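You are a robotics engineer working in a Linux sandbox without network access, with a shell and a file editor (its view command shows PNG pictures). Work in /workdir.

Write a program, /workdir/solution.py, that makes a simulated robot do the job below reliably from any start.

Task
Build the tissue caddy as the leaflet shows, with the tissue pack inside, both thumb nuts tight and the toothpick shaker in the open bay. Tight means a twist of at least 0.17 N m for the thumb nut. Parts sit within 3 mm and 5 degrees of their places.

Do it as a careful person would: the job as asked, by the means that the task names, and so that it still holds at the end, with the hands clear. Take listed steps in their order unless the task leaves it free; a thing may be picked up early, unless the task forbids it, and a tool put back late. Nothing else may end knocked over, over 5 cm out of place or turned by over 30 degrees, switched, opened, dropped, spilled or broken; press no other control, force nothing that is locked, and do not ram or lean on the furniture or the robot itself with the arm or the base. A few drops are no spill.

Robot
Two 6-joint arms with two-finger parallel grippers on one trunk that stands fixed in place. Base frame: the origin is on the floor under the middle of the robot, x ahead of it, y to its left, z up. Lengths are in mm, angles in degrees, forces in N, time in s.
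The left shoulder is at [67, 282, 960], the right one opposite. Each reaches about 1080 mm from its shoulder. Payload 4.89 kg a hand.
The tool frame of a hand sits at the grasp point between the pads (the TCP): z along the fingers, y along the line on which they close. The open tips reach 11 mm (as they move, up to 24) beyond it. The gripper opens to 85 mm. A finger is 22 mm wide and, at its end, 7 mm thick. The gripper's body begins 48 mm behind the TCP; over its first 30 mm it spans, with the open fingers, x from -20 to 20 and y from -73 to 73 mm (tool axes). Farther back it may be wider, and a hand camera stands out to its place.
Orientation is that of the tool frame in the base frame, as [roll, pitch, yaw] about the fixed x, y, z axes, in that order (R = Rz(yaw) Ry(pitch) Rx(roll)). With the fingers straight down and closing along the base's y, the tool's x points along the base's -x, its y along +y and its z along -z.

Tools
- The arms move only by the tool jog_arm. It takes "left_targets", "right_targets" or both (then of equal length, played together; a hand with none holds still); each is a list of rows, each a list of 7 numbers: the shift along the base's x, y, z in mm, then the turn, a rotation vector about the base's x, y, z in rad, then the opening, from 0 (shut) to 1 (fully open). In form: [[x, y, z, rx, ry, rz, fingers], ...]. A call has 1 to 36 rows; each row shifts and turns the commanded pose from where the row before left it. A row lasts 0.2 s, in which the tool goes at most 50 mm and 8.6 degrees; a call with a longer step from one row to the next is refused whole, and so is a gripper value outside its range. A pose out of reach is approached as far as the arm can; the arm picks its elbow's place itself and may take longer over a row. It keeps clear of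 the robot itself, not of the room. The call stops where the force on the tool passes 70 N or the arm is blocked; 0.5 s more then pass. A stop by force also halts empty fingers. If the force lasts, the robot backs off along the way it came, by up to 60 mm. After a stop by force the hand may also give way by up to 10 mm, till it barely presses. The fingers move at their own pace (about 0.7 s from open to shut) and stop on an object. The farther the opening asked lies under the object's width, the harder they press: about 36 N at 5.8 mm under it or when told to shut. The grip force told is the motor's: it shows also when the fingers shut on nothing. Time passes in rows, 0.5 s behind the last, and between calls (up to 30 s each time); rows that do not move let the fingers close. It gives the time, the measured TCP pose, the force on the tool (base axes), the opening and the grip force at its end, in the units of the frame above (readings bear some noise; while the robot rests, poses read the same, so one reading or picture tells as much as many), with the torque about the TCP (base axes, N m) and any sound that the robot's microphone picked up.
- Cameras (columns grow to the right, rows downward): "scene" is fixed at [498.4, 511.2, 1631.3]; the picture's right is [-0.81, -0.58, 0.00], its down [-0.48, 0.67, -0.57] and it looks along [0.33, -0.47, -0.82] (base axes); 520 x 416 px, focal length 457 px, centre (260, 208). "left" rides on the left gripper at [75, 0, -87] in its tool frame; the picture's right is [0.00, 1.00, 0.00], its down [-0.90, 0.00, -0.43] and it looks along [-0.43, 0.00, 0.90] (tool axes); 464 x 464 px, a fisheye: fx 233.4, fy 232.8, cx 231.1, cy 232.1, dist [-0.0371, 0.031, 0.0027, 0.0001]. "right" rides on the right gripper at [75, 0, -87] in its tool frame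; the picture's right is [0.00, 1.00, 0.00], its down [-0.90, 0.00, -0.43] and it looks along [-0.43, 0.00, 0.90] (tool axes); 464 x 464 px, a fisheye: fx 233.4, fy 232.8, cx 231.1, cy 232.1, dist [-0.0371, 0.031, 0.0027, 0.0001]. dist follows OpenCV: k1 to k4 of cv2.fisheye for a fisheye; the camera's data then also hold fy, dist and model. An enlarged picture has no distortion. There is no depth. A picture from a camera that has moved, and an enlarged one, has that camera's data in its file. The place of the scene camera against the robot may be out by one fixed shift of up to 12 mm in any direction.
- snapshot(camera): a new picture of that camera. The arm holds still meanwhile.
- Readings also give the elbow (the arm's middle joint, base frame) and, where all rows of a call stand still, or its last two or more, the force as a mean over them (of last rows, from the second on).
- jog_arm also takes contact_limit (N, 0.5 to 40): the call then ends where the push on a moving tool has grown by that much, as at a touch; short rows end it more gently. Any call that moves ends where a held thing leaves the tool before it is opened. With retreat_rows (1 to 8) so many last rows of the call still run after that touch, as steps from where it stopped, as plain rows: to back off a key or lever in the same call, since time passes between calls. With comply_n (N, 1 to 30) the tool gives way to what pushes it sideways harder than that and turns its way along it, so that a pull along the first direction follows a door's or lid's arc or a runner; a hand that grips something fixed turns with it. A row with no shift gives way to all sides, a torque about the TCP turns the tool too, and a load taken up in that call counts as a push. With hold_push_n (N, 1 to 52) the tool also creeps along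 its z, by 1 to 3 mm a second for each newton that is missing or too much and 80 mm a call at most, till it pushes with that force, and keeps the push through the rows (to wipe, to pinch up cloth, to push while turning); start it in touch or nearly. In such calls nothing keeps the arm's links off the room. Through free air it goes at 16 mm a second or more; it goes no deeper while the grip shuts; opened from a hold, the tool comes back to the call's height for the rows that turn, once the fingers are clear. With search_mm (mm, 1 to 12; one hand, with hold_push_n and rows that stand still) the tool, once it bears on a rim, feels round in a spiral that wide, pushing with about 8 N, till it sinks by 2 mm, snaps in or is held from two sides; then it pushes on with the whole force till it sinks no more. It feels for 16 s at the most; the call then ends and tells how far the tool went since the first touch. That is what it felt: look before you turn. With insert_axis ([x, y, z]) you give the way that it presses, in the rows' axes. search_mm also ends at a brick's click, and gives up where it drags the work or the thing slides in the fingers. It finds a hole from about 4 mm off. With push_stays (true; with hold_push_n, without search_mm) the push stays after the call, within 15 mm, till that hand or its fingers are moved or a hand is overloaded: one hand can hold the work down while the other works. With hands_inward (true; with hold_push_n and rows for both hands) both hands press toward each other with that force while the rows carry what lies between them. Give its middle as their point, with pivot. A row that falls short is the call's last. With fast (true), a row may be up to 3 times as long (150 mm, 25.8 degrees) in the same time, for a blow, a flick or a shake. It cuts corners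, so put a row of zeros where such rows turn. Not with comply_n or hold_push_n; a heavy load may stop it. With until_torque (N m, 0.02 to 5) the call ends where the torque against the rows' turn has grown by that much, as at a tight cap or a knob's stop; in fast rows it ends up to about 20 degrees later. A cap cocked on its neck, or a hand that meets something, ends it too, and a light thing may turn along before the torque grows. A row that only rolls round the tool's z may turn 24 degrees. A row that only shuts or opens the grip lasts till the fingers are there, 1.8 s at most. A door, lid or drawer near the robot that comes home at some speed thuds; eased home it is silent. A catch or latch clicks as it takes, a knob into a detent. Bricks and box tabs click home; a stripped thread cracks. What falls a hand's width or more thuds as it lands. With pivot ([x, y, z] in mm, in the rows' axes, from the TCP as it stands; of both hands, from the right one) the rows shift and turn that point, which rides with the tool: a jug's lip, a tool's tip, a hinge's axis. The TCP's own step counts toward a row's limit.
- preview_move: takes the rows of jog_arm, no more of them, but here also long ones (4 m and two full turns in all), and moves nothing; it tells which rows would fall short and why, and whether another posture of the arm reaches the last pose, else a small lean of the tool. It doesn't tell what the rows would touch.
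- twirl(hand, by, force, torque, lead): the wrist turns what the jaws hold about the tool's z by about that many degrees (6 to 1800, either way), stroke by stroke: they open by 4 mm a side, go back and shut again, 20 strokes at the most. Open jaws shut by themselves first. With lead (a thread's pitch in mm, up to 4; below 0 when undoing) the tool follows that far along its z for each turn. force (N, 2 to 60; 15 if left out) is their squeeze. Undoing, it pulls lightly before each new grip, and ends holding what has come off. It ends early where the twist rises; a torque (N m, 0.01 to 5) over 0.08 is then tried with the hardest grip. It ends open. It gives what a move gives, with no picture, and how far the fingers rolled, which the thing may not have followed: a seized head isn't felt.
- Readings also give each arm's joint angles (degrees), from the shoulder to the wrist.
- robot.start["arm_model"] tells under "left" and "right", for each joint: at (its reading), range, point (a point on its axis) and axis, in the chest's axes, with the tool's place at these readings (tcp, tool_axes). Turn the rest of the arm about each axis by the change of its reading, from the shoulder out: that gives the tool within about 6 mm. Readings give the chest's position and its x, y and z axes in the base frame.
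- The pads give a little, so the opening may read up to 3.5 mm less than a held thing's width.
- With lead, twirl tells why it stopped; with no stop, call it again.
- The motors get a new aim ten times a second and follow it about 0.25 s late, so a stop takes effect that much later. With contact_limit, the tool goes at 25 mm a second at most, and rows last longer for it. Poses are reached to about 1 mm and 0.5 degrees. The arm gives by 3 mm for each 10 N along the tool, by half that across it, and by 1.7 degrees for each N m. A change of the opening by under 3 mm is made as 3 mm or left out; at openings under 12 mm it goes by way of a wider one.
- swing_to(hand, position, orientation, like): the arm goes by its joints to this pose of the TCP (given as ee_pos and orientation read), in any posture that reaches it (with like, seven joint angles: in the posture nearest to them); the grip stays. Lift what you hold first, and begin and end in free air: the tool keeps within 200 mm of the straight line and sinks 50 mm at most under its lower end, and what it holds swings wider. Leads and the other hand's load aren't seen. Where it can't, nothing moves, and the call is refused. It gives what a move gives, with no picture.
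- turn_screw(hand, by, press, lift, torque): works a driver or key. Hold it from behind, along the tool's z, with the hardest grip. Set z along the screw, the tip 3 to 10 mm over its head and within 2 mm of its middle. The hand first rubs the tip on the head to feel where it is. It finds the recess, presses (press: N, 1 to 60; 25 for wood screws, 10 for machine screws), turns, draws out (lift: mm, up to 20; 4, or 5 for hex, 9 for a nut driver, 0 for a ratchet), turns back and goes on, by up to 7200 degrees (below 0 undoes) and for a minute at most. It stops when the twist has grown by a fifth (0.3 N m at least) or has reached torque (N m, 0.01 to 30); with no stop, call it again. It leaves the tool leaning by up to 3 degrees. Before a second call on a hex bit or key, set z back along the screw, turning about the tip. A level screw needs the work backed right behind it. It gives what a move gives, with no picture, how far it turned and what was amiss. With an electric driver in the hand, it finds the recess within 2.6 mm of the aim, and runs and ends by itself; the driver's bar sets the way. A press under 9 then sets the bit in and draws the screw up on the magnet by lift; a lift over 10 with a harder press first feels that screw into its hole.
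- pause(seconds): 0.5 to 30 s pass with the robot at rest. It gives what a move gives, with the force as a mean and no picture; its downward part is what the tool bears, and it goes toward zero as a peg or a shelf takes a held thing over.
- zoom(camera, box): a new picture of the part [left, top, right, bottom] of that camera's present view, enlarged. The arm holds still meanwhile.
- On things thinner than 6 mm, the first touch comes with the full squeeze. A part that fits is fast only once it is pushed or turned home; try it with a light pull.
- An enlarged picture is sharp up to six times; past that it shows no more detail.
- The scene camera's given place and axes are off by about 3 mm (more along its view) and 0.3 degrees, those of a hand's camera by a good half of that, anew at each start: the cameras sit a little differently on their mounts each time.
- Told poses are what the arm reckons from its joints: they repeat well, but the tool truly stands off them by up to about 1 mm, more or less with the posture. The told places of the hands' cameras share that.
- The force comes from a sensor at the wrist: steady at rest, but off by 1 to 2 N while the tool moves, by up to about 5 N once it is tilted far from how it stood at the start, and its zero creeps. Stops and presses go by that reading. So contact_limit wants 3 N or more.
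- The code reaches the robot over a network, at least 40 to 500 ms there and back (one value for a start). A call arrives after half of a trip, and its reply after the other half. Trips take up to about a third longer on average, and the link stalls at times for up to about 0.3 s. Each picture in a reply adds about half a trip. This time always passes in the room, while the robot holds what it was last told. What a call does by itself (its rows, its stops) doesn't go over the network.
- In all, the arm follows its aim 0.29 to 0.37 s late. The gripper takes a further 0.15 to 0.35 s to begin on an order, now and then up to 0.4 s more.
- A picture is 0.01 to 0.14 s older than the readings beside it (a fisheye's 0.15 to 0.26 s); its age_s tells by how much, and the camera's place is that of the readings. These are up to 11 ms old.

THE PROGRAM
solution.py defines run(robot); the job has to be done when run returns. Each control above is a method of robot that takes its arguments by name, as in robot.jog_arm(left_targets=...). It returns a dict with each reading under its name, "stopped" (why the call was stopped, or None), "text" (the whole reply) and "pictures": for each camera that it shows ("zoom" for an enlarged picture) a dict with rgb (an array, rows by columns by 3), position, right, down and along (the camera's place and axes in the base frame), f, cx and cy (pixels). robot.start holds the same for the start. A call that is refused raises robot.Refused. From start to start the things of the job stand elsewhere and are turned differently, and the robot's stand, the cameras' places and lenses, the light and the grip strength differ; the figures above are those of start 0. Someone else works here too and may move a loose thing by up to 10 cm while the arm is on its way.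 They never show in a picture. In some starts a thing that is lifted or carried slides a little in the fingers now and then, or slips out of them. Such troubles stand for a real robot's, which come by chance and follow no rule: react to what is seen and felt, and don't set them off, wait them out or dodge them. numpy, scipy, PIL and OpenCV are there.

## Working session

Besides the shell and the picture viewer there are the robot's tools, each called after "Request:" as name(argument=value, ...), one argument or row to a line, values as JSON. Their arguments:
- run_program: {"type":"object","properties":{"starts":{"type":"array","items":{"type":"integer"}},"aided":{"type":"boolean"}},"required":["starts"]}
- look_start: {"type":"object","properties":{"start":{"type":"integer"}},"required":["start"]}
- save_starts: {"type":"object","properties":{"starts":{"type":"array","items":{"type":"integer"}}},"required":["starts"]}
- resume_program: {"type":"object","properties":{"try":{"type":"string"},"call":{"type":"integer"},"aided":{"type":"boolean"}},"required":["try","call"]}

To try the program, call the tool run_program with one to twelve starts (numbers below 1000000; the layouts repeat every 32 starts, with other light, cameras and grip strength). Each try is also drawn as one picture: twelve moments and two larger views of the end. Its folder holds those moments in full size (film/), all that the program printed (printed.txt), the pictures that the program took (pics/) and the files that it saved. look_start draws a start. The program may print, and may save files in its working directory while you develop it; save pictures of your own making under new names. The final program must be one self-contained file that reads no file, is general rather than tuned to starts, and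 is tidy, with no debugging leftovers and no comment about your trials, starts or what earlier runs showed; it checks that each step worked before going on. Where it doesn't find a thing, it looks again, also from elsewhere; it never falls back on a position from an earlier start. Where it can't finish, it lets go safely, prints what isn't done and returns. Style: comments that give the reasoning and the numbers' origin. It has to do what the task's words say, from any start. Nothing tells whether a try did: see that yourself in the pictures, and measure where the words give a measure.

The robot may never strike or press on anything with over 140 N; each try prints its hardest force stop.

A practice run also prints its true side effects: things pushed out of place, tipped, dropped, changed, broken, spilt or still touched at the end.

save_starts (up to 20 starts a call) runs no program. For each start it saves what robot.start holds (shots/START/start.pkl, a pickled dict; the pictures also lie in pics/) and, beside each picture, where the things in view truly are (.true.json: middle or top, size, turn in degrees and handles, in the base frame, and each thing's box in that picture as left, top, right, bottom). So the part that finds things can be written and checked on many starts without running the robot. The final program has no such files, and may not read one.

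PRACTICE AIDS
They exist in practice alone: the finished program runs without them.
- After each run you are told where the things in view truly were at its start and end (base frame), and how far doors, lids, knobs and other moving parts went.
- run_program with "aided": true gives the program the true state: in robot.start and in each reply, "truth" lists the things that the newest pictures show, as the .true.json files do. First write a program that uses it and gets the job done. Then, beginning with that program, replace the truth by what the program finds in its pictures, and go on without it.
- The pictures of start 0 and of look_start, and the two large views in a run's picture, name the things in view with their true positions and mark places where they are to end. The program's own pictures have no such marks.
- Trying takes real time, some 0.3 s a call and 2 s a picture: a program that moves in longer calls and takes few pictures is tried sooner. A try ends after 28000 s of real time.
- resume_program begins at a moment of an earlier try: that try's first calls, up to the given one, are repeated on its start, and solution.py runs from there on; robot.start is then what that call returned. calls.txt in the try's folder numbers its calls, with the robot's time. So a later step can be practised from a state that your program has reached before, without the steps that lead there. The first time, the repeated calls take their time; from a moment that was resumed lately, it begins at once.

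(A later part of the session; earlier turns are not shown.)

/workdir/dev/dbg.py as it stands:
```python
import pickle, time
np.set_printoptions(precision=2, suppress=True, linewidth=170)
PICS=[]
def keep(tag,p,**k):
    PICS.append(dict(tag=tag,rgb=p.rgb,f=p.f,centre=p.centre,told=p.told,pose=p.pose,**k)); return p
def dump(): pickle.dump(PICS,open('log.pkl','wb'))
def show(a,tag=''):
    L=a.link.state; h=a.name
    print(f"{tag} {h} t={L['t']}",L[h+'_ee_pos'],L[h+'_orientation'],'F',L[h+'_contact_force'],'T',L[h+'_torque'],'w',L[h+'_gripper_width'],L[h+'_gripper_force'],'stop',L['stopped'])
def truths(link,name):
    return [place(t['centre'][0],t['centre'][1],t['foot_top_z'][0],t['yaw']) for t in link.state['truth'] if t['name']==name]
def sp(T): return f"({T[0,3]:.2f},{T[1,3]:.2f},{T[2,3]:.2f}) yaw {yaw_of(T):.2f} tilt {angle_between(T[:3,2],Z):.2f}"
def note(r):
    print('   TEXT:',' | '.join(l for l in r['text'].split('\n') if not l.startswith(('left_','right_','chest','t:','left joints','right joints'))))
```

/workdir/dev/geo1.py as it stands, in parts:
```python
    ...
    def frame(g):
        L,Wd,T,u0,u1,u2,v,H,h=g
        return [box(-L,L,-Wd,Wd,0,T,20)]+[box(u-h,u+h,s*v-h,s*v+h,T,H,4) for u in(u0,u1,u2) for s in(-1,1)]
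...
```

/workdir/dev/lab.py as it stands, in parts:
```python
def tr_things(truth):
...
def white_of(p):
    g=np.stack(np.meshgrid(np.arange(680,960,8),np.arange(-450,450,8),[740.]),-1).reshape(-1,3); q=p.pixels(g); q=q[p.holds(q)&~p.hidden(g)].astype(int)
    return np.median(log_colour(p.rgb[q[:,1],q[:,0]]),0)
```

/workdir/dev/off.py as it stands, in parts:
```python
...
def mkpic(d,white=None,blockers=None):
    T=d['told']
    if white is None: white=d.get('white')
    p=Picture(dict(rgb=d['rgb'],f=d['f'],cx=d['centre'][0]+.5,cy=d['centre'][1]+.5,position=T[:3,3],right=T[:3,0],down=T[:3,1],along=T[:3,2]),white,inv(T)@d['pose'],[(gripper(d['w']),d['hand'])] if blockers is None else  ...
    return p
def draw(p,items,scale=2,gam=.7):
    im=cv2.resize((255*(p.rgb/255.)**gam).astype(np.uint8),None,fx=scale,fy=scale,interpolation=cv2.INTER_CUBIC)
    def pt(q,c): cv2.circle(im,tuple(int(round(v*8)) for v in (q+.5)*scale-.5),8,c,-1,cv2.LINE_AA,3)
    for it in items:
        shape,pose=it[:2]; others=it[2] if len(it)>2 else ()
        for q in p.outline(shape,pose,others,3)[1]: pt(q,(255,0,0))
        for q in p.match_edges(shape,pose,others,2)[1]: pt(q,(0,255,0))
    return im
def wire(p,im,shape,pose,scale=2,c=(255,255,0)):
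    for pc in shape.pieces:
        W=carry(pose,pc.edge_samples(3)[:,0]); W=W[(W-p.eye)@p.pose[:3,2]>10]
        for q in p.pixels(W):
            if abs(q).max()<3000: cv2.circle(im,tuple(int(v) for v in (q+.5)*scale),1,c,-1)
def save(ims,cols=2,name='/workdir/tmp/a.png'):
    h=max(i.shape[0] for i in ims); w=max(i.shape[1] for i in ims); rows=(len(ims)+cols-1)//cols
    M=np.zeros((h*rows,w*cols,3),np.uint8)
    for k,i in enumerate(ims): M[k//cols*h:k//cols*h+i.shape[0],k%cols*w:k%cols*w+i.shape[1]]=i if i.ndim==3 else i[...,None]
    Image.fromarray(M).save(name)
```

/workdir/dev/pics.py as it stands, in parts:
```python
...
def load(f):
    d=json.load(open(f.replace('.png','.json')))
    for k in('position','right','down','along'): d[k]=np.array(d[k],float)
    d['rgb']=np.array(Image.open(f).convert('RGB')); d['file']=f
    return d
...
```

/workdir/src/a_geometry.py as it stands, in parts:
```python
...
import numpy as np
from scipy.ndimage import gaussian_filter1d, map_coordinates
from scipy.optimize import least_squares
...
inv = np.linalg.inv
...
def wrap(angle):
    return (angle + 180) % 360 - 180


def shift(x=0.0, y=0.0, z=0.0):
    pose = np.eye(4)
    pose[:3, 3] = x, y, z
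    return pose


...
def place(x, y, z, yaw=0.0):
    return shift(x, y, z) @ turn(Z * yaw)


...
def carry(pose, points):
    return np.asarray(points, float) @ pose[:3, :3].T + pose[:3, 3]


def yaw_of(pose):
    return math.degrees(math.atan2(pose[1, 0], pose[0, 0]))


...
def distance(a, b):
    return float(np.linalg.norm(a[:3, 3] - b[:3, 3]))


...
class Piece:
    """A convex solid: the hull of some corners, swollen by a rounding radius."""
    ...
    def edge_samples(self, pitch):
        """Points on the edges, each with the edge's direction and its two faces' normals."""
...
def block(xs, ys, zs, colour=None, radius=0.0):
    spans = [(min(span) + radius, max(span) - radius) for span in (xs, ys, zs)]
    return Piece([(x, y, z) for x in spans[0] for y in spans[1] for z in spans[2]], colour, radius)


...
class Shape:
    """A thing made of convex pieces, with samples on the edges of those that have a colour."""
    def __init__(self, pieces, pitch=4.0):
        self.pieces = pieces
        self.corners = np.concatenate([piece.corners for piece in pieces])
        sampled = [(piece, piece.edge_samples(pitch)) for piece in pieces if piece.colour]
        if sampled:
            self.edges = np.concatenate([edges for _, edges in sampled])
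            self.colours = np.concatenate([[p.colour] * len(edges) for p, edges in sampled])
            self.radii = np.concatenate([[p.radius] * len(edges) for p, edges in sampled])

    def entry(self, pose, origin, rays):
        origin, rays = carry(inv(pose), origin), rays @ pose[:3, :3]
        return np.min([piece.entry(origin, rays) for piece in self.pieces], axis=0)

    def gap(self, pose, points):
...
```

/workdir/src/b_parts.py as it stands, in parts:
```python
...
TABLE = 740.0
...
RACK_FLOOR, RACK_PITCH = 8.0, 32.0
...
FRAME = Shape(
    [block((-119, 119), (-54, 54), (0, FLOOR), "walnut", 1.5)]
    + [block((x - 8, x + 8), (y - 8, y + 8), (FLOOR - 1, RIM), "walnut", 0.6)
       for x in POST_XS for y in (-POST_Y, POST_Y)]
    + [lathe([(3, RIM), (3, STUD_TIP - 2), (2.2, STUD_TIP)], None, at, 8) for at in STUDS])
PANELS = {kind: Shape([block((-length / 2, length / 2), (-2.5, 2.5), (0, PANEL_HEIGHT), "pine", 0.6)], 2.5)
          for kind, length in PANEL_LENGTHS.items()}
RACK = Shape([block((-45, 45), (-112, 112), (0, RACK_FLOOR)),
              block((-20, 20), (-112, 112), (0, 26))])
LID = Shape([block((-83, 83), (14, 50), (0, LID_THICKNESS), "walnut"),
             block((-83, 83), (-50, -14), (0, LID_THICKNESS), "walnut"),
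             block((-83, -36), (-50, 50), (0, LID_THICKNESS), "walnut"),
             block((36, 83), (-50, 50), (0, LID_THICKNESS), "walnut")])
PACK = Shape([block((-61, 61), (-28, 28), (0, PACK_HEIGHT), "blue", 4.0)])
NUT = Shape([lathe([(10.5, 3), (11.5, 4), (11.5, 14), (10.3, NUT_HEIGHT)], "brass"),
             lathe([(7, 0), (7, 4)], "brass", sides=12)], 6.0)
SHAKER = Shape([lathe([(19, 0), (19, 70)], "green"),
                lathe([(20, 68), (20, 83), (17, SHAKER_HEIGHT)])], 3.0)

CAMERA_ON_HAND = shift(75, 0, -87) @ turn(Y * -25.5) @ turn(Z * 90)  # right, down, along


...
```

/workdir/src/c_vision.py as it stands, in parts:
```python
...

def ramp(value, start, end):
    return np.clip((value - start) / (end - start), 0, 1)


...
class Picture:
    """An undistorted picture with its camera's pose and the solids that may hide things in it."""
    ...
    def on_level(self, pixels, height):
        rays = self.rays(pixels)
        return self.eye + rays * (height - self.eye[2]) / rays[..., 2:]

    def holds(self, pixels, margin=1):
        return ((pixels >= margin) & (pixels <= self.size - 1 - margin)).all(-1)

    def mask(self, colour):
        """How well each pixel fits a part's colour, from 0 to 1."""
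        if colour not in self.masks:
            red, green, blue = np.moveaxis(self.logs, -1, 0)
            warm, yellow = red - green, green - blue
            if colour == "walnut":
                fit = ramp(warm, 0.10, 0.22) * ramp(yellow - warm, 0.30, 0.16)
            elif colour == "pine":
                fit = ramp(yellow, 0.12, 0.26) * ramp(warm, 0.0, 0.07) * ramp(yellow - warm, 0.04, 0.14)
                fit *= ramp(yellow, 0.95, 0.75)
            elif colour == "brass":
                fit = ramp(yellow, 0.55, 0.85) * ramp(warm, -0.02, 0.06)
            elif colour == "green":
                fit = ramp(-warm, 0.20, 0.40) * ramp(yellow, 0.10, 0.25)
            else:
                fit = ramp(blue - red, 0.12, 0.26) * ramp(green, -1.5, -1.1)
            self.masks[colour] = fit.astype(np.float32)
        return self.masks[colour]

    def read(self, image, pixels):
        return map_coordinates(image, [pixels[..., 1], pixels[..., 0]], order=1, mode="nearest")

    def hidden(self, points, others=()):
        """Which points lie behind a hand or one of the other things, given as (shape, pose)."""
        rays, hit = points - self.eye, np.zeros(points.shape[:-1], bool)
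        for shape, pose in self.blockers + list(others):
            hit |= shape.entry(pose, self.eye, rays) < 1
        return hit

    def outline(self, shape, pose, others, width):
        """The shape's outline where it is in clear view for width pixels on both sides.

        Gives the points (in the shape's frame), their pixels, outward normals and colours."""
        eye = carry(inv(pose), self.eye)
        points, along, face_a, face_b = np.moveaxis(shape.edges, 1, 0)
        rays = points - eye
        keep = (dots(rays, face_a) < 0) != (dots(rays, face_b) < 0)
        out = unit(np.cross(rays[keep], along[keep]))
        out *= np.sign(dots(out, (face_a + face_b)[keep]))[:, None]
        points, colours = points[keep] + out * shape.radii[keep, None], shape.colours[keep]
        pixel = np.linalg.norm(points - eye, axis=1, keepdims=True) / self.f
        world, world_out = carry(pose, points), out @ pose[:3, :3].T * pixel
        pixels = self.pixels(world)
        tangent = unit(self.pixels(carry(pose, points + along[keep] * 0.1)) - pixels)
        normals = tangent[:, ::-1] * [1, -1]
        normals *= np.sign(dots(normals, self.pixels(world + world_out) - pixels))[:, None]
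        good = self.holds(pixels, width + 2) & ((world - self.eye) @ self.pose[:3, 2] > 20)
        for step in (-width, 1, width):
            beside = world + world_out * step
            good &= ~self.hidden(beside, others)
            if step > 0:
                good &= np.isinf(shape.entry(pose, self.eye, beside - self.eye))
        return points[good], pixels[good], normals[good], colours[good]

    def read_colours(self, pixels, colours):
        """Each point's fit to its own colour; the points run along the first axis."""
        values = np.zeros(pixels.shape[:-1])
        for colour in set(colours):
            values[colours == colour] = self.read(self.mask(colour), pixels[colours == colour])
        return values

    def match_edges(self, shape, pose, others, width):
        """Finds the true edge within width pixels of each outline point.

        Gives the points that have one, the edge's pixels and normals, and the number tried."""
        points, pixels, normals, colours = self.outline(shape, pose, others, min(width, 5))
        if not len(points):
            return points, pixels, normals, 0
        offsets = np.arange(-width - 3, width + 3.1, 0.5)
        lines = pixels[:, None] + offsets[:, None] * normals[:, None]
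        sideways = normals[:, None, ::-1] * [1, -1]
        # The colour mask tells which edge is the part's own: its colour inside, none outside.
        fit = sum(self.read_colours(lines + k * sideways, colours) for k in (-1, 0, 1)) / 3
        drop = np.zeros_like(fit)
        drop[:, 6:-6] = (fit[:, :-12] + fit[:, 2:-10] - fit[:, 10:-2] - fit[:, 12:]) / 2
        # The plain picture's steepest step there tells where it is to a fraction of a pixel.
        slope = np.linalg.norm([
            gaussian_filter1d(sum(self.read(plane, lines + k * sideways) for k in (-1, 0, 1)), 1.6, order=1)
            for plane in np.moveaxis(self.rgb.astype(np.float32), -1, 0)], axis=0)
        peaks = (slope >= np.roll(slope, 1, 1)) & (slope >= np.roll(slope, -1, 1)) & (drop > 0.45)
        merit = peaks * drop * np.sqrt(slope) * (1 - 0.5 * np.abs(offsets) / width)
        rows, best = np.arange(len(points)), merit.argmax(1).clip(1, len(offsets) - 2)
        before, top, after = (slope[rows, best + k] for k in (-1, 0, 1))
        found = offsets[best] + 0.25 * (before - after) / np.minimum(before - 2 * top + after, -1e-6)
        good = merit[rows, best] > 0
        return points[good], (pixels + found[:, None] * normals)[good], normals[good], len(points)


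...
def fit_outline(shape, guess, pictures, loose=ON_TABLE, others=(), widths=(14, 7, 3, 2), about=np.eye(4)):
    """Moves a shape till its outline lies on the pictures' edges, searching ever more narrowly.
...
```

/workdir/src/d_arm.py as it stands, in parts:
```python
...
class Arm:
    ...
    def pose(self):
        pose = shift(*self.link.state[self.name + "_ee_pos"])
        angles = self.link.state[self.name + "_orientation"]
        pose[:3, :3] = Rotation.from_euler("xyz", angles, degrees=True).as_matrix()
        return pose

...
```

View /workdir/tmp/a.png

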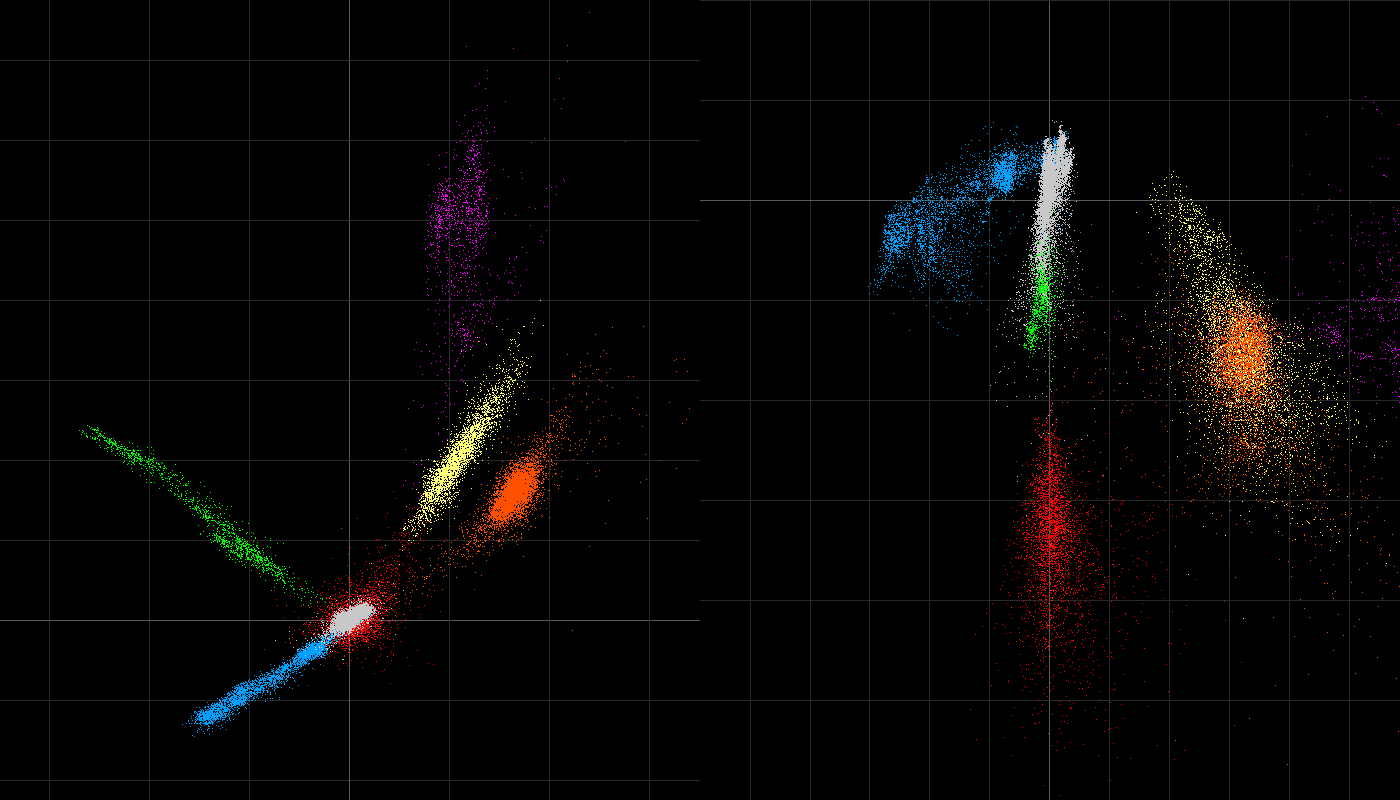

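```bash
cd /workdir; python3 - <<'E'
import re
s=open('src/a_geometry.py').read()
s=s.replace('''        sampled = [(piece, piece.edge_samples(pitch)) for piece in pieces if piece.colour]
        if sampled:
            self.edges = np.concatenate([edges for _, edges in sampled])
            self.colours = np.concatenate([[p.colour] * len(edges) for p, edges in sampled])
            self.radii = np.concatenate([[p.radius] * len(edges) for p, edges in sampled])

    def entry(self, pose, origin, rays):
        origin, rays = carry(inv(pose), origin), rays @ pose[:3, :3]
        return np.min([piece.entry(origin, rays) for piece in self.pieces], axis=0)
''','''        sampled = {k: piece.edge_samples(pitch) for k, piece in enumerate(pieces) if piece.colour}
        if sampled:
            self.colour = pieces[min(sampled)].colour
            self.edges = np.concatenate(list(sampled.values()))
            self.owners = np.concatenate([[k] * len(edges) for k, edges in sampled.items()])
            self.radii = np.array([pieces[k].radius for k in self.owners])

    def entries(self, pose, origin, rays):
        origin, rays = carry(inv(pose), origin), rays @ pose[:3, :3]
        return np.array([piece.entry(origin, rays) for piece in self.pieces])
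''')
open('src/a_geometry.py','w').write(s)
s=open('src/b_parts.py').read()
s=s.replace('''RACK = Shape([block((-45, 45), (-112, 112), (0, RACK_FLOOR)),
              block((-20, 20), (-112, 112), (0, 26))])''','''RACK_SLOTS = [shift(0, RACK_PITCH * k, RACK_FLOOR) for k in range(-3, 4)]
RACK = Shape([block((-45, 45), (-112, 112), (0, RACK_FLOOR), "black"),
              block((-20, 20), (-112, 112), (0, 26), "black")])
# Whichever panel stands in a slot, it hides at least as much of the rack as a short one does.
FULL_RACK = Shape(RACK.pieces + [Piece(carry(slot, PANELS["short"].corners)) for slot in RACK_SLOTS])''')
s=s.replace('(-83, -36)','(-83, -46)').replace('(36, 83)','(46, 83)')
open('src/b_parts.py','w').write(s)
s=open('src/c_vision.py').read()
a=s.index('            red, green, blue = np.moveaxis'); b=s.index('            self.masks[colour] = fit')
s=s[:a]+'''            red, green, blue = np.moveaxis(self.logs, -1, 0)
            strength = np.hypot(red - green, green - blue)
            if colour == "black":
                fit = ramp(green, -0.8, -1.2) * ramp(strength, 0.36, 0.24)
            else:
                first, last, weakest = HUES[colour]
                hue = np.degrees(np.arctan2(green - blue, red - green)) % 360
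                if colour == "blue":  # shadows are faintly blue too, but they aren't bright
                    weakest = weakest + 0.12 * ramp(green, -0.05, -0.3)
                fit = ramp(hue, first - 3, first + 3) * ramp(hue, last + 3, last - 3)
                fit *= ramp(strength, 0.7 * weakest, 1.3 * weakest) * ramp(green, -2.6, -2.2)
'''+s[b:]
s=s.replace('''def ramp(value''','''# Each colour's first and last hue (the angle of log red/green against log green/blue, with the
# table as white) and its least strength. The limits lie midway between the measured colours.
HUES = {"walnut": (22, 53, 0.22), "pine": (53, 70, 0.17), "brass": (68, 105, 0.45),
        "green": (112, 168, 0.12), "blue": (195, 250, 0.06)}


def ramp(value''')
s=s.replace('''hit |= shape.entry(pose, self.eye, rays) < 1''','''hit |= shape.entries(pose, self.eye, rays).min(0) < 1''')
s=s.replace("Gives the points (in the shape's frame), their pixels, outward normals and colours.","Gives the points (in the shape's frame), their pixels and their outward normals.")
s=s.replace("points, colours = points[keep] + out * shape.radii[keep, None], shape.colours[keep]","points = points[keep] + out * shape.radii[keep, None]")
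s=s.replace('''                good &= np.isinf(shape.entry(pose, self.eye, beside - self.eye))
        return points[good], pixels[good], normals[good], colours[good]
''','''                entries = shape.entries(pose, self.eye, beside - self.eye)
                entries[shape.owners[keep], np.arange(len(beside))] = np.inf  # no piece hides itself
                good &= np.isinf(entries).all(0)
        return points[good], pixels[good], normals[good]
''')
a=s.index('    def read_colours'); b=s.index('    def match_edges')
s=s[:a]+s[b:]
s=s.replace("points, pixels, normals, colours = self.outline","points, pixels, normals = self.outline")
s=s.replace("self.read_colours(lines + k * sideways, colours)","self.read(self.mask(shape.colour), lines + k * sideways)")
s+='''def table_grid(xs, ys, level, cell):
    return np.stack(np.meshgrid(np.arange(*xs, cell), np.arange(*ys, cell), [level], indexing="ij"), -1)[:, :, 0]


WORK_XS, WORK_YS = (540, 1120), (-580, 580)  # more than the arms can reach of the table


def candidates(shape, rest, yaws, picture, others):
    """Where a picture shows something of a shape's colour and silhouette: (score, pose) pairs.

    rest is the shape's pose when it rests at x = y = 0."""
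    corners = carry(rest, np.concatenate([piece.corners for piece in shape.pieces if piece.colour]))
    size, level = np.linalg.norm(np.ptp(corners, axis=0)), corners[:, 2].min() + 0.3 * np.ptp(corners[:, 2])
    cell = max(2.0, size / 55)
    grid = table_grid(WORK_XS, WORK_YS, level, cell)
    pixels = picture.pixels(grid)
    flat = (picture.read(picture.mask(shape.colour), pixels) * picture.holds(pixels)).astype(np.float32)
    spots = flat > 0.1
    flat[spots] *= ~picture.hidden(grid[spots], others)
    _, _, boxes, middles = cv2.connectedComponentsWithStats((flat > 0.5).astype(np.uint8))
    half, found = int(size / cell), []
    padded = cv2.copyMakeBorder(flat, *[half] * 4, cv2.BORDER_CONSTANT)
    for (left, top, width, height, area), middle in zip(boxes[1:], middles[1:]):
        if area * cell ** 2 < 0.015 * size ** 2:
            continue
        # Perspective leans a silhouette, so it is drawn for the place of this very patch.
        here = grid[round(middle[1]), round(middle[0]), :2]
        window = padded[top:top + height + 2 * half, left:left + width + 2 * half]
        scored = []
        for yaw in yaws:
            kernel = np.zeros((2 * half + 1,) * 2, np.uint8)
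            for piece in sorted(shape.pieces, key=lambda piece: not piece.colour):
                seen = picture.on_level(picture.pixels(carry(place(*here, 0, yaw) @ rest, piece.corners)), level)
                polygon = cv2.convexHull(np.int32(((seen[:, :2] - here)[:, ::-1] / cell + half) * 8))
                cv2.fillConvexPoly(kernel, polygon, 1 if piece.colour else 2, shift=3)
            inside, around = kernel == 1, (cv2.dilate(kernel, np.ones((7, 7))) > 0) & (kernel == 0)
            weights = (inside / max(inside.sum(), 1) - around / around.sum()).astype(np.float32)
            _, score, _, (column, row) = cv2.minMaxLoc(cv2.matchTemplate(window, weights, cv2.TM_CCORR))
            scored.append((score, place(*grid[top + row, left + column, :2], 0, yaw) @ rest))
        # The best of each half turn goes on: a frame looks much the same from either end.
        for part in (scored[:30], scored[30:]):
            found += sorted(part, key=lambda pair: -pair[0])[:1]
    return found


def locate(shape, rests, yaws, pictures, others):
    """Every place where the pictures show the shape, as Fits, the most convincing first."""
    guesses = [guess for rest in rests for picture in pictures
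               for guess in candidates(shape, rest, yaws, picture, others) if guess[0] > 0.25]
    fits = []
    for score, guess in sorted(guesses, key=lambda pair: -pair[0])[:6]:
        fit = fit_outline(shape, guess, pictures, others=others, widths=(8, 4, 2), about=level_frame(guess))
        fit.score = score
        if fit.share > 0.4 and fit.count >= 10:
            fits.append(fit)
    return sorted(fits, key=lambda fit: -fit.share - fit.score)


def level_frame(pose):
    """The frame with the base's axes at a thing's origin, given in the thing's frame."""
    return inv(pose) @ shift(*pose[:3, 3])


def table_white(data):
    """The table's colour in a picture from above: most of the work area is bare."""
    picture = Picture(data, 0.0)
    pixels = picture.pixels(table_grid((680, 960), (-450, 450), TABLE, 8))
    pixels = pixels[picture.holds(pixels)].astype(int)
    return np.median(picture.logs[pixels[:, 1], pixels[:, 0]], axis=0)


def table_edge(pictures):
    """The x at which the dark floor gives way to the bright table."""
    grid = table_grid((480, 720), (-400, 400), TABLE, 2)
    rows = []
    for picture in pictures:
        pixels = picture.pixels(grid)
        rise = gaussian_filter1d(picture.read(picture.logs[..., 1], pixels), 1.5, axis=0, order=1)
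        rows.append(rise[:, picture.holds(pixels).all(0)])
    return float(grid[np.median(np.concatenate(rows, axis=1), axis=1).argmax(), 0, 0])


'''
open('src/c_vision.py','w').write(s)
E
cat > tmp/t.py <<'E'
exec(open('/workdir/dev/off.py').read()); exec(open('/workdir/dev/lab.py').read())
ims=[]
for s in (2,3,4,8,9,15):
    L=pickle.load(open(f'runs/014_start{s}/log.pkl','rb'))
    P=[mkpic(d,white_of(mkpic(d,np.zeros(3)))) for d in L]
    th=tr_things(L[0]['truth'].values())
    print('start',s,'edge',table_edge(P))
    for sh,rest,yaws in ((FRAME,740,range(0,360,6)),(LID,752,range(0,180,6)),(PACK,740,range(0,180,6)),(FULL_RACK,740,range(-90,90,6)),(SHAKER,740,[0]),(NUT,740,[0])):
        t0=time.process_time(); F=locate(sh,[shift(z=rest)],yaws,P,[])
        tt=[T for n,x,T in th if x is sh or (x is RACK and sh is FULL_RACK)]
        print(' ',sh.colour,f'{time.process_time()-t0:.1f}s',[f"{min([distance(f.pose,T) for T in tt]+[999]):.0f}mm {wrap(yaw_of(f.pose)-yaw_of(tt[0])) if tt else 0:.0f}d s{f.score:.2f} {f.share:.2f} n{f.count}" for f in F])
    g=table_grid((900,1200),(-400,400),740,2)
    for p in P: ims.append(np.stack([p.read(p.rgb[...,k],p.pixels(g)) for k in range(3)],-1).astype(np.uint8))
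save(ims,4)
E
python3 tmp/t.py
```

```text
start 2 edge 480.0
  walnut 0.9s ['3mm 0d s0.83 0.98 n498', '3mm 0d s0.78 0.98 n498', '3mm -180d s0.77 0.88 n447', '3mm -180d s0.73 0.88 n447']
  walnut 0.5s ['3mm -179d s0.90 0.85 n276', '246mm 92d s0.56 0.50 n278', '246mm 92d s0.52 0.50 n277']
  blue 0.2s ['3mm -0d s0.54 0.99 n99', '227mm -57d s0.75 0.60 n42']
  black 0.3s ['2mm 0d s0.72 0.61 n156', '53mm 0d s0.53 0.44 n122', '21mm 0d s0.35 0.51 n131']
  green 0.0s []
  brass 0.2s ['3mm -128d s0.84 0.95 n57', '2mm -139d s0.78 0.97 n58', '2mm -139d s0.66 0.97 n58', '3mm -128d s0.66 0.95 n57']
start 3 edge 480.0
  walnut 0.8s ['1mm -0d s0.89 0.91 n474', '1mm 180d s0.84 0.81 n423', '1mm -0d s0.73 0.91 n474', '1mm 180d s0.69 0.81 n423']
  walnut 0.5s ['1mm 180d s0.87 0.79 n363', '1mm 180d s0.59 0.79 n363']
  blue 0.3s ['292mm -143d s0.74 0.56 n39', '2mm 180d s0.46 0.77 n101']
  black 0.3s ['3mm 0d s0.66 0.59 n179']
  green 0.1s ['2mm -87d s0.93 0.41 n60', '2mm -86d s0.83 0.41 n60']
  brass 0.2s ['1mm -144d s0.72 0.93 n57', '1mm -119d s0.68 0.97 n57', '1mm -117d s0.60 0.95 n56', '1mm -143d s0.60 0.93 n57']
start 4 edge 480.0
  walnut 0.8s ['3mm -1d s0.89 0.88 n461', '3mm -1d s0.81 0.88 n461', '3mm 179d s0.85 0.80 n417', '3mm 179d s0.77 0.80 n417']
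  walnut 0.4s ['4mm -180d s0.84 0.83 n267', '291mm 116d s0.57 0.45 n247']
  blue 0.2s ['1mm 179d s0.52 0.94 n94']
  black 0.4s ['4mm -0d s0.71 0.53 n155', '46mm 0d s0.52 0.42 n125', '18mm -0d s0.32 0.48 n143']
  green 0.1s ['4mm -123d s0.94 0.50 n73', '4mm -122d s0.88 0.55 n81']
  brass 0.2s ['3mm 115d s0.63 0.95 n62', '3mm 116d s0.54 0.95 n62', '1mm 150d s0.68 0.79 n48', '1mm 154d s0.81 0.64 n39']
start 8 edge 480.0
  walnut 0.8s ['2mm 0d s0.81 0.91 n433', '2mm 0d s0.71 0.91 n433', '2mm -180d s0.79 0.79 n379', '2mm -180d s0.66 0.79 n379']
  walnut 0.4s ['2mm 179d s0.86 0.87 n347']
  blue 0.3s ['3mm -179d s0.62 0.96 n110']
  black 0.3s ['2mm 1d s0.70 0.45 n136', '46mm 1d s0.51 0.41 n127']
  green 0.1s ['3mm -49d s0.93 0.73 n107', '3mm -49d s0.90 0.73 n107']
  brass 0.1s ['2mm 169d s0.63 0.93 n27', '2mm 159d s0.60 0.95 n57', '2mm 158d s0.54 0.97 n58']
start 9 edge 480.0
  walnut 1.0s ['2mm 0d s0.90 0.88 n454', '2mm 0d s0.84 0.88 n454', '2mm -180d s0.85 0.77 n395', '2mm -180d s0.79 0.77 n395']
  walnut 0.6s ['2mm -180d s0.89 0.85 n391', '2mm -180d s0.65 0.84 n390', '269mm 178d s0.30 0.62 n237']
  blue 0.3s ['2mm 180d s0.45 0.99 n136', '298mm 128d s0.77 0.51 n41']
  black 0.4s ['2mm 1d s0.58 0.53 n125', '17mm 1d s0.58 0.43 n106', '2mm 1d s0.36 0.53 n125', '17mm 1d s0.43 0.43 n106']
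  green 0.1s ['3mm 104d s0.93 0.56 n83', '3mm 104d s0.91 0.56 n82']
  brass 0.2s ['3mm -90d s0.73 1.00 n59', '3mm -98d s0.74 0.98 n56', '3mm -90d s0.64 1.00 n59', '3mm -98d s0.65 0.98 n56']
start 15 edge 480.0
  walnut 1.0s ['2mm -1d s0.88 0.95 n500', '2mm -1d s0.79 0.95 n500', '2mm 179d s0.84 0.82 n433', '2mm 179d s0.75 0.82 n433']
  walnut 0.5s ['3mm -180d s0.89 0.83 n454', '3mm -180d s0.83 0.83 n454']
  blue 0.3s ['2mm 1d s0.53 0.83 n114']
  black 0.3s ['2mm -1d s0.61 0.77 n141', '34mm -1d s0.57 0.46 n92']
  green 0.1s ['1mm -119d s0.95 0.65 n95', '1mm -119d s0.87 0.65 n95']
  brass 0.2s ['2mm 84d s0.66 1.00 n59', '2mm 85d s0.65 1.00 n59', '3mm 95d s0.64 1.00 n59', '3mm 95d s0.63 1.00 n59']
numpy/_core/fromnumeric.py:3860: RuntimeWarning: Mean of empty slice.
  return _methods._mean(a, axis=axis, dtype=dtype,
numpy/_core/_methods.py:136: RuntimeWarning: invalid value encountered in divide
  ret = um.true_divide(
```

View /workdir/tmp/a.png

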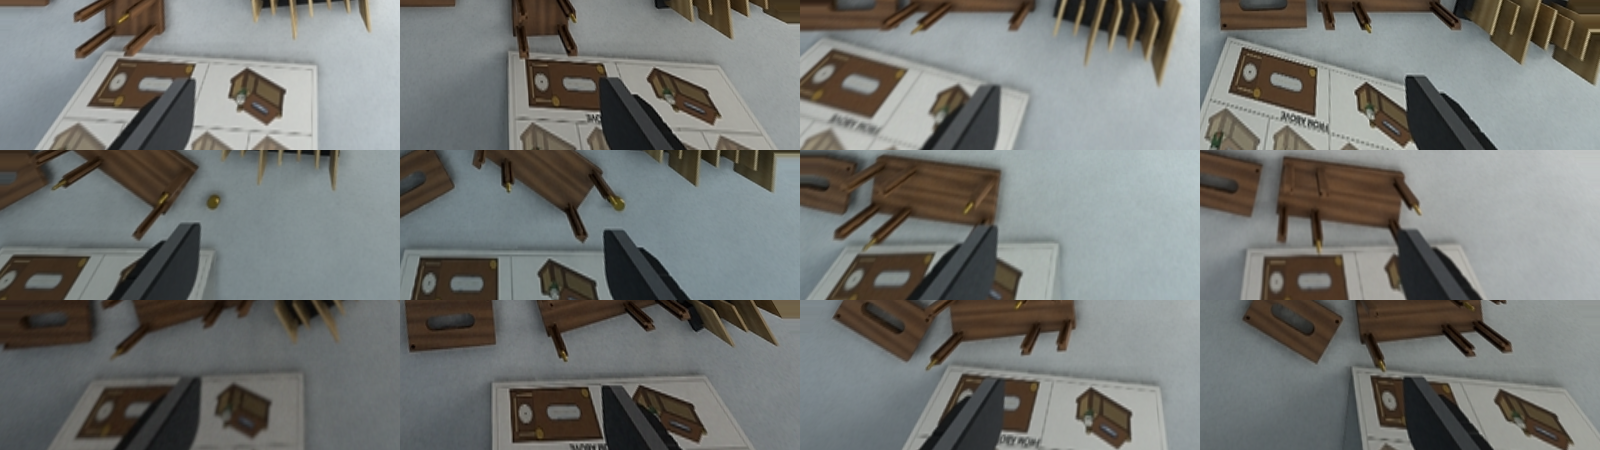

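```bash
cd /workdir; python3 - <<'E'
s=open('src/c_vision.py').read()
a=s.index('def table_edge')
s=s[:a]+'''def table_edge(pictures):
    """The x at which the dark floor gives way to the bright table."""
    grid = table_grid((520, 720), (-400, 400), TABLE, 2)
    rises = []
    for picture in pictures:
        pixels = picture.pixels(grid)
        rise = gaussian_filter1d(picture.read(picture.logs[..., 1], pixels), 1.5, axis=0, order=1)
        rises.append(np.clip(rise, 0, 0.05) * picture.holds(pixels))
    return float(grid[sum(rises).sum(1).argmax(), 0, 0])


def find_leaflet(pictures, others):
    """The leaflet's pose, or None: its foot is a straight edge with bare table in front."""
    cell, half = 2.5, 95
    grid = table_grid((900, 1200), (-620, 620), TABLE, cell)
    edges = np.zeros(grid.shape[:2], np.float32)
    for picture in pictures:
        pixels = picture.pixels(grid)
        seen = np.uint8(picture.holds(pixels) & ~picture.hidden(grid, others))
        slope = gaussian_filter(picture.read(picture.logs[..., 1], pixels), 1.0, order=(1, 0))
        edges = np.maximum(edges, np.float32(ramp(np.abs(slope), 0.008, 0.02) * cv2.erode(seen, np.ones((9, 9)))))
    edges = cv2.copyMakeBorder(edges, half, half, 0, 0, cv2.BORDER_CONSTANT)
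    around = table_grid((-half, half + 1), (-half, half + 1), 0, 1) * cell
    best, pose = 0.5, None
    for yaw in np.arange(-24, 24.1, 1.5):
        back, along, _ = np.moveaxis(carry(place(0, 0, 0, -yaw), around), -1, 0)
        foot = (np.abs(back - 2) < 4) & (np.abs(along) < 210)
        front = (np.abs(back + 20) < 12) & (np.abs(along) < 210)
        scores = cv2.matchTemplate(edges, np.float32(foot / foot.sum() - front / front.sum()), cv2.TM_CCORR)
        _, score, _, (column, row) = cv2.minMaxLoc(scores)
        if score > best:
            best, pose = score, place(*grid[row, column + half], yaw)
    return pose


'''
open('src/c_vision.py','w').write(s)
s=open('src/a_geometry.py').read()
s=s.replace('import gaussian_filter1d,','import gaussian_filter, gaussian_filter1d,')
open('src/a_geometry.py','w').write(s)
s=open('src/b_parts.py').read()
s=s.replace('''
CAMERA_ON_HAND''','''# An A3 sheet that leans back by 26 degrees, from the middle of its foot, with the room behind it.
LEAFLET = Shape([Piece([(x, y, z) for y in (-215, 215) for x, z in ((0, 0), (130, 270), (200, 0))])])

CAMERA_ON_HAND''')
open('src/b_parts.py','w').write(s)
E
cat > tmp/t.py <<'E'
exec(open('/workdir/dev/off.py').read()); exec(open('/workdir/dev/lab.py').read())
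ims=[]
for s in (2,3,4,8,9,15):
    L=pickle.load(open(f'runs/014_start{s}/log.pkl','rb'))
    P=[mkpic(d,white_of(mkpic(d,np.zeros(3)))) for d in L]
    th=tr_things(L[0]['truth'].values())
    t0=time.process_time(); lf=find_leaflet(P,[(x,T) for n,x,T in th if x is FRAME])
    print('start',s,'edge',table_edge(P),sp(lf),time.process_time()-t0)
    F=locate(PACK,[shift(z=740)],range(0,180,6),P,[]); print([sp(f.pose) for f in F])
    im=draw(P[1],[(PACK,f.pose) for f in F],1); wire(P[1],im,LEAFLET,lf,1); im[P[1].mask('blue')>.5]//=2; ims.append(im)
save(ims,3)
E
python3 tmp/t.py
```

```text
start 2 edge 594.0 (1002.50,35.00,740.00) yaw -4.50 tilt 0.00 0.4294589179999999
['(719.28,-332.28,739.46) yaw 146.76 tilt 0.02', '(565.63,-499.55,740.02) yaw 90.05 tilt 0.00']
start 3 edge 592.0 (1032.50,-82.50,740.00) yaw -15.00 tilt 0.00 0.40643130800000016
['(563.88,-494.09,740.03) yaw 89.97 tilt 0.00', '(736.00,-256.80,739.74) yaw 52.77 tilt 0.01']
start 4 edge 640.0 (1082.50,-182.50,740.00) yaw 0.00 tilt 0.00 0.388418481
['(758.42,-359.12,739.48) yaw 158.16 tilt 0.02']
start 8 edge 638.0 (905.00,-245.00,740.00) yaw -1.50 tilt 0.00 0.37597338999999996
['(816.18,-326.55,739.90) yaw 110.33 tilt 0.01']
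start 9 edge 592.0 (1035.00,0.00,740.00) yaw 1.50 tilt 0.00 0.38637736300000025
['(782.05,-271.48,738.90) yaw 141.88 tilt 0.02', '(564.06,-476.75,740.02) yaw 89.89 tilt 0.00']
start 15 edge 592.0 (1037.50,117.50,740.00) yaw -6.00 tilt 0.00 0.3915412680000001
['(758.41,-258.54,739.87) yaw 70.48 tilt 0.01']
```

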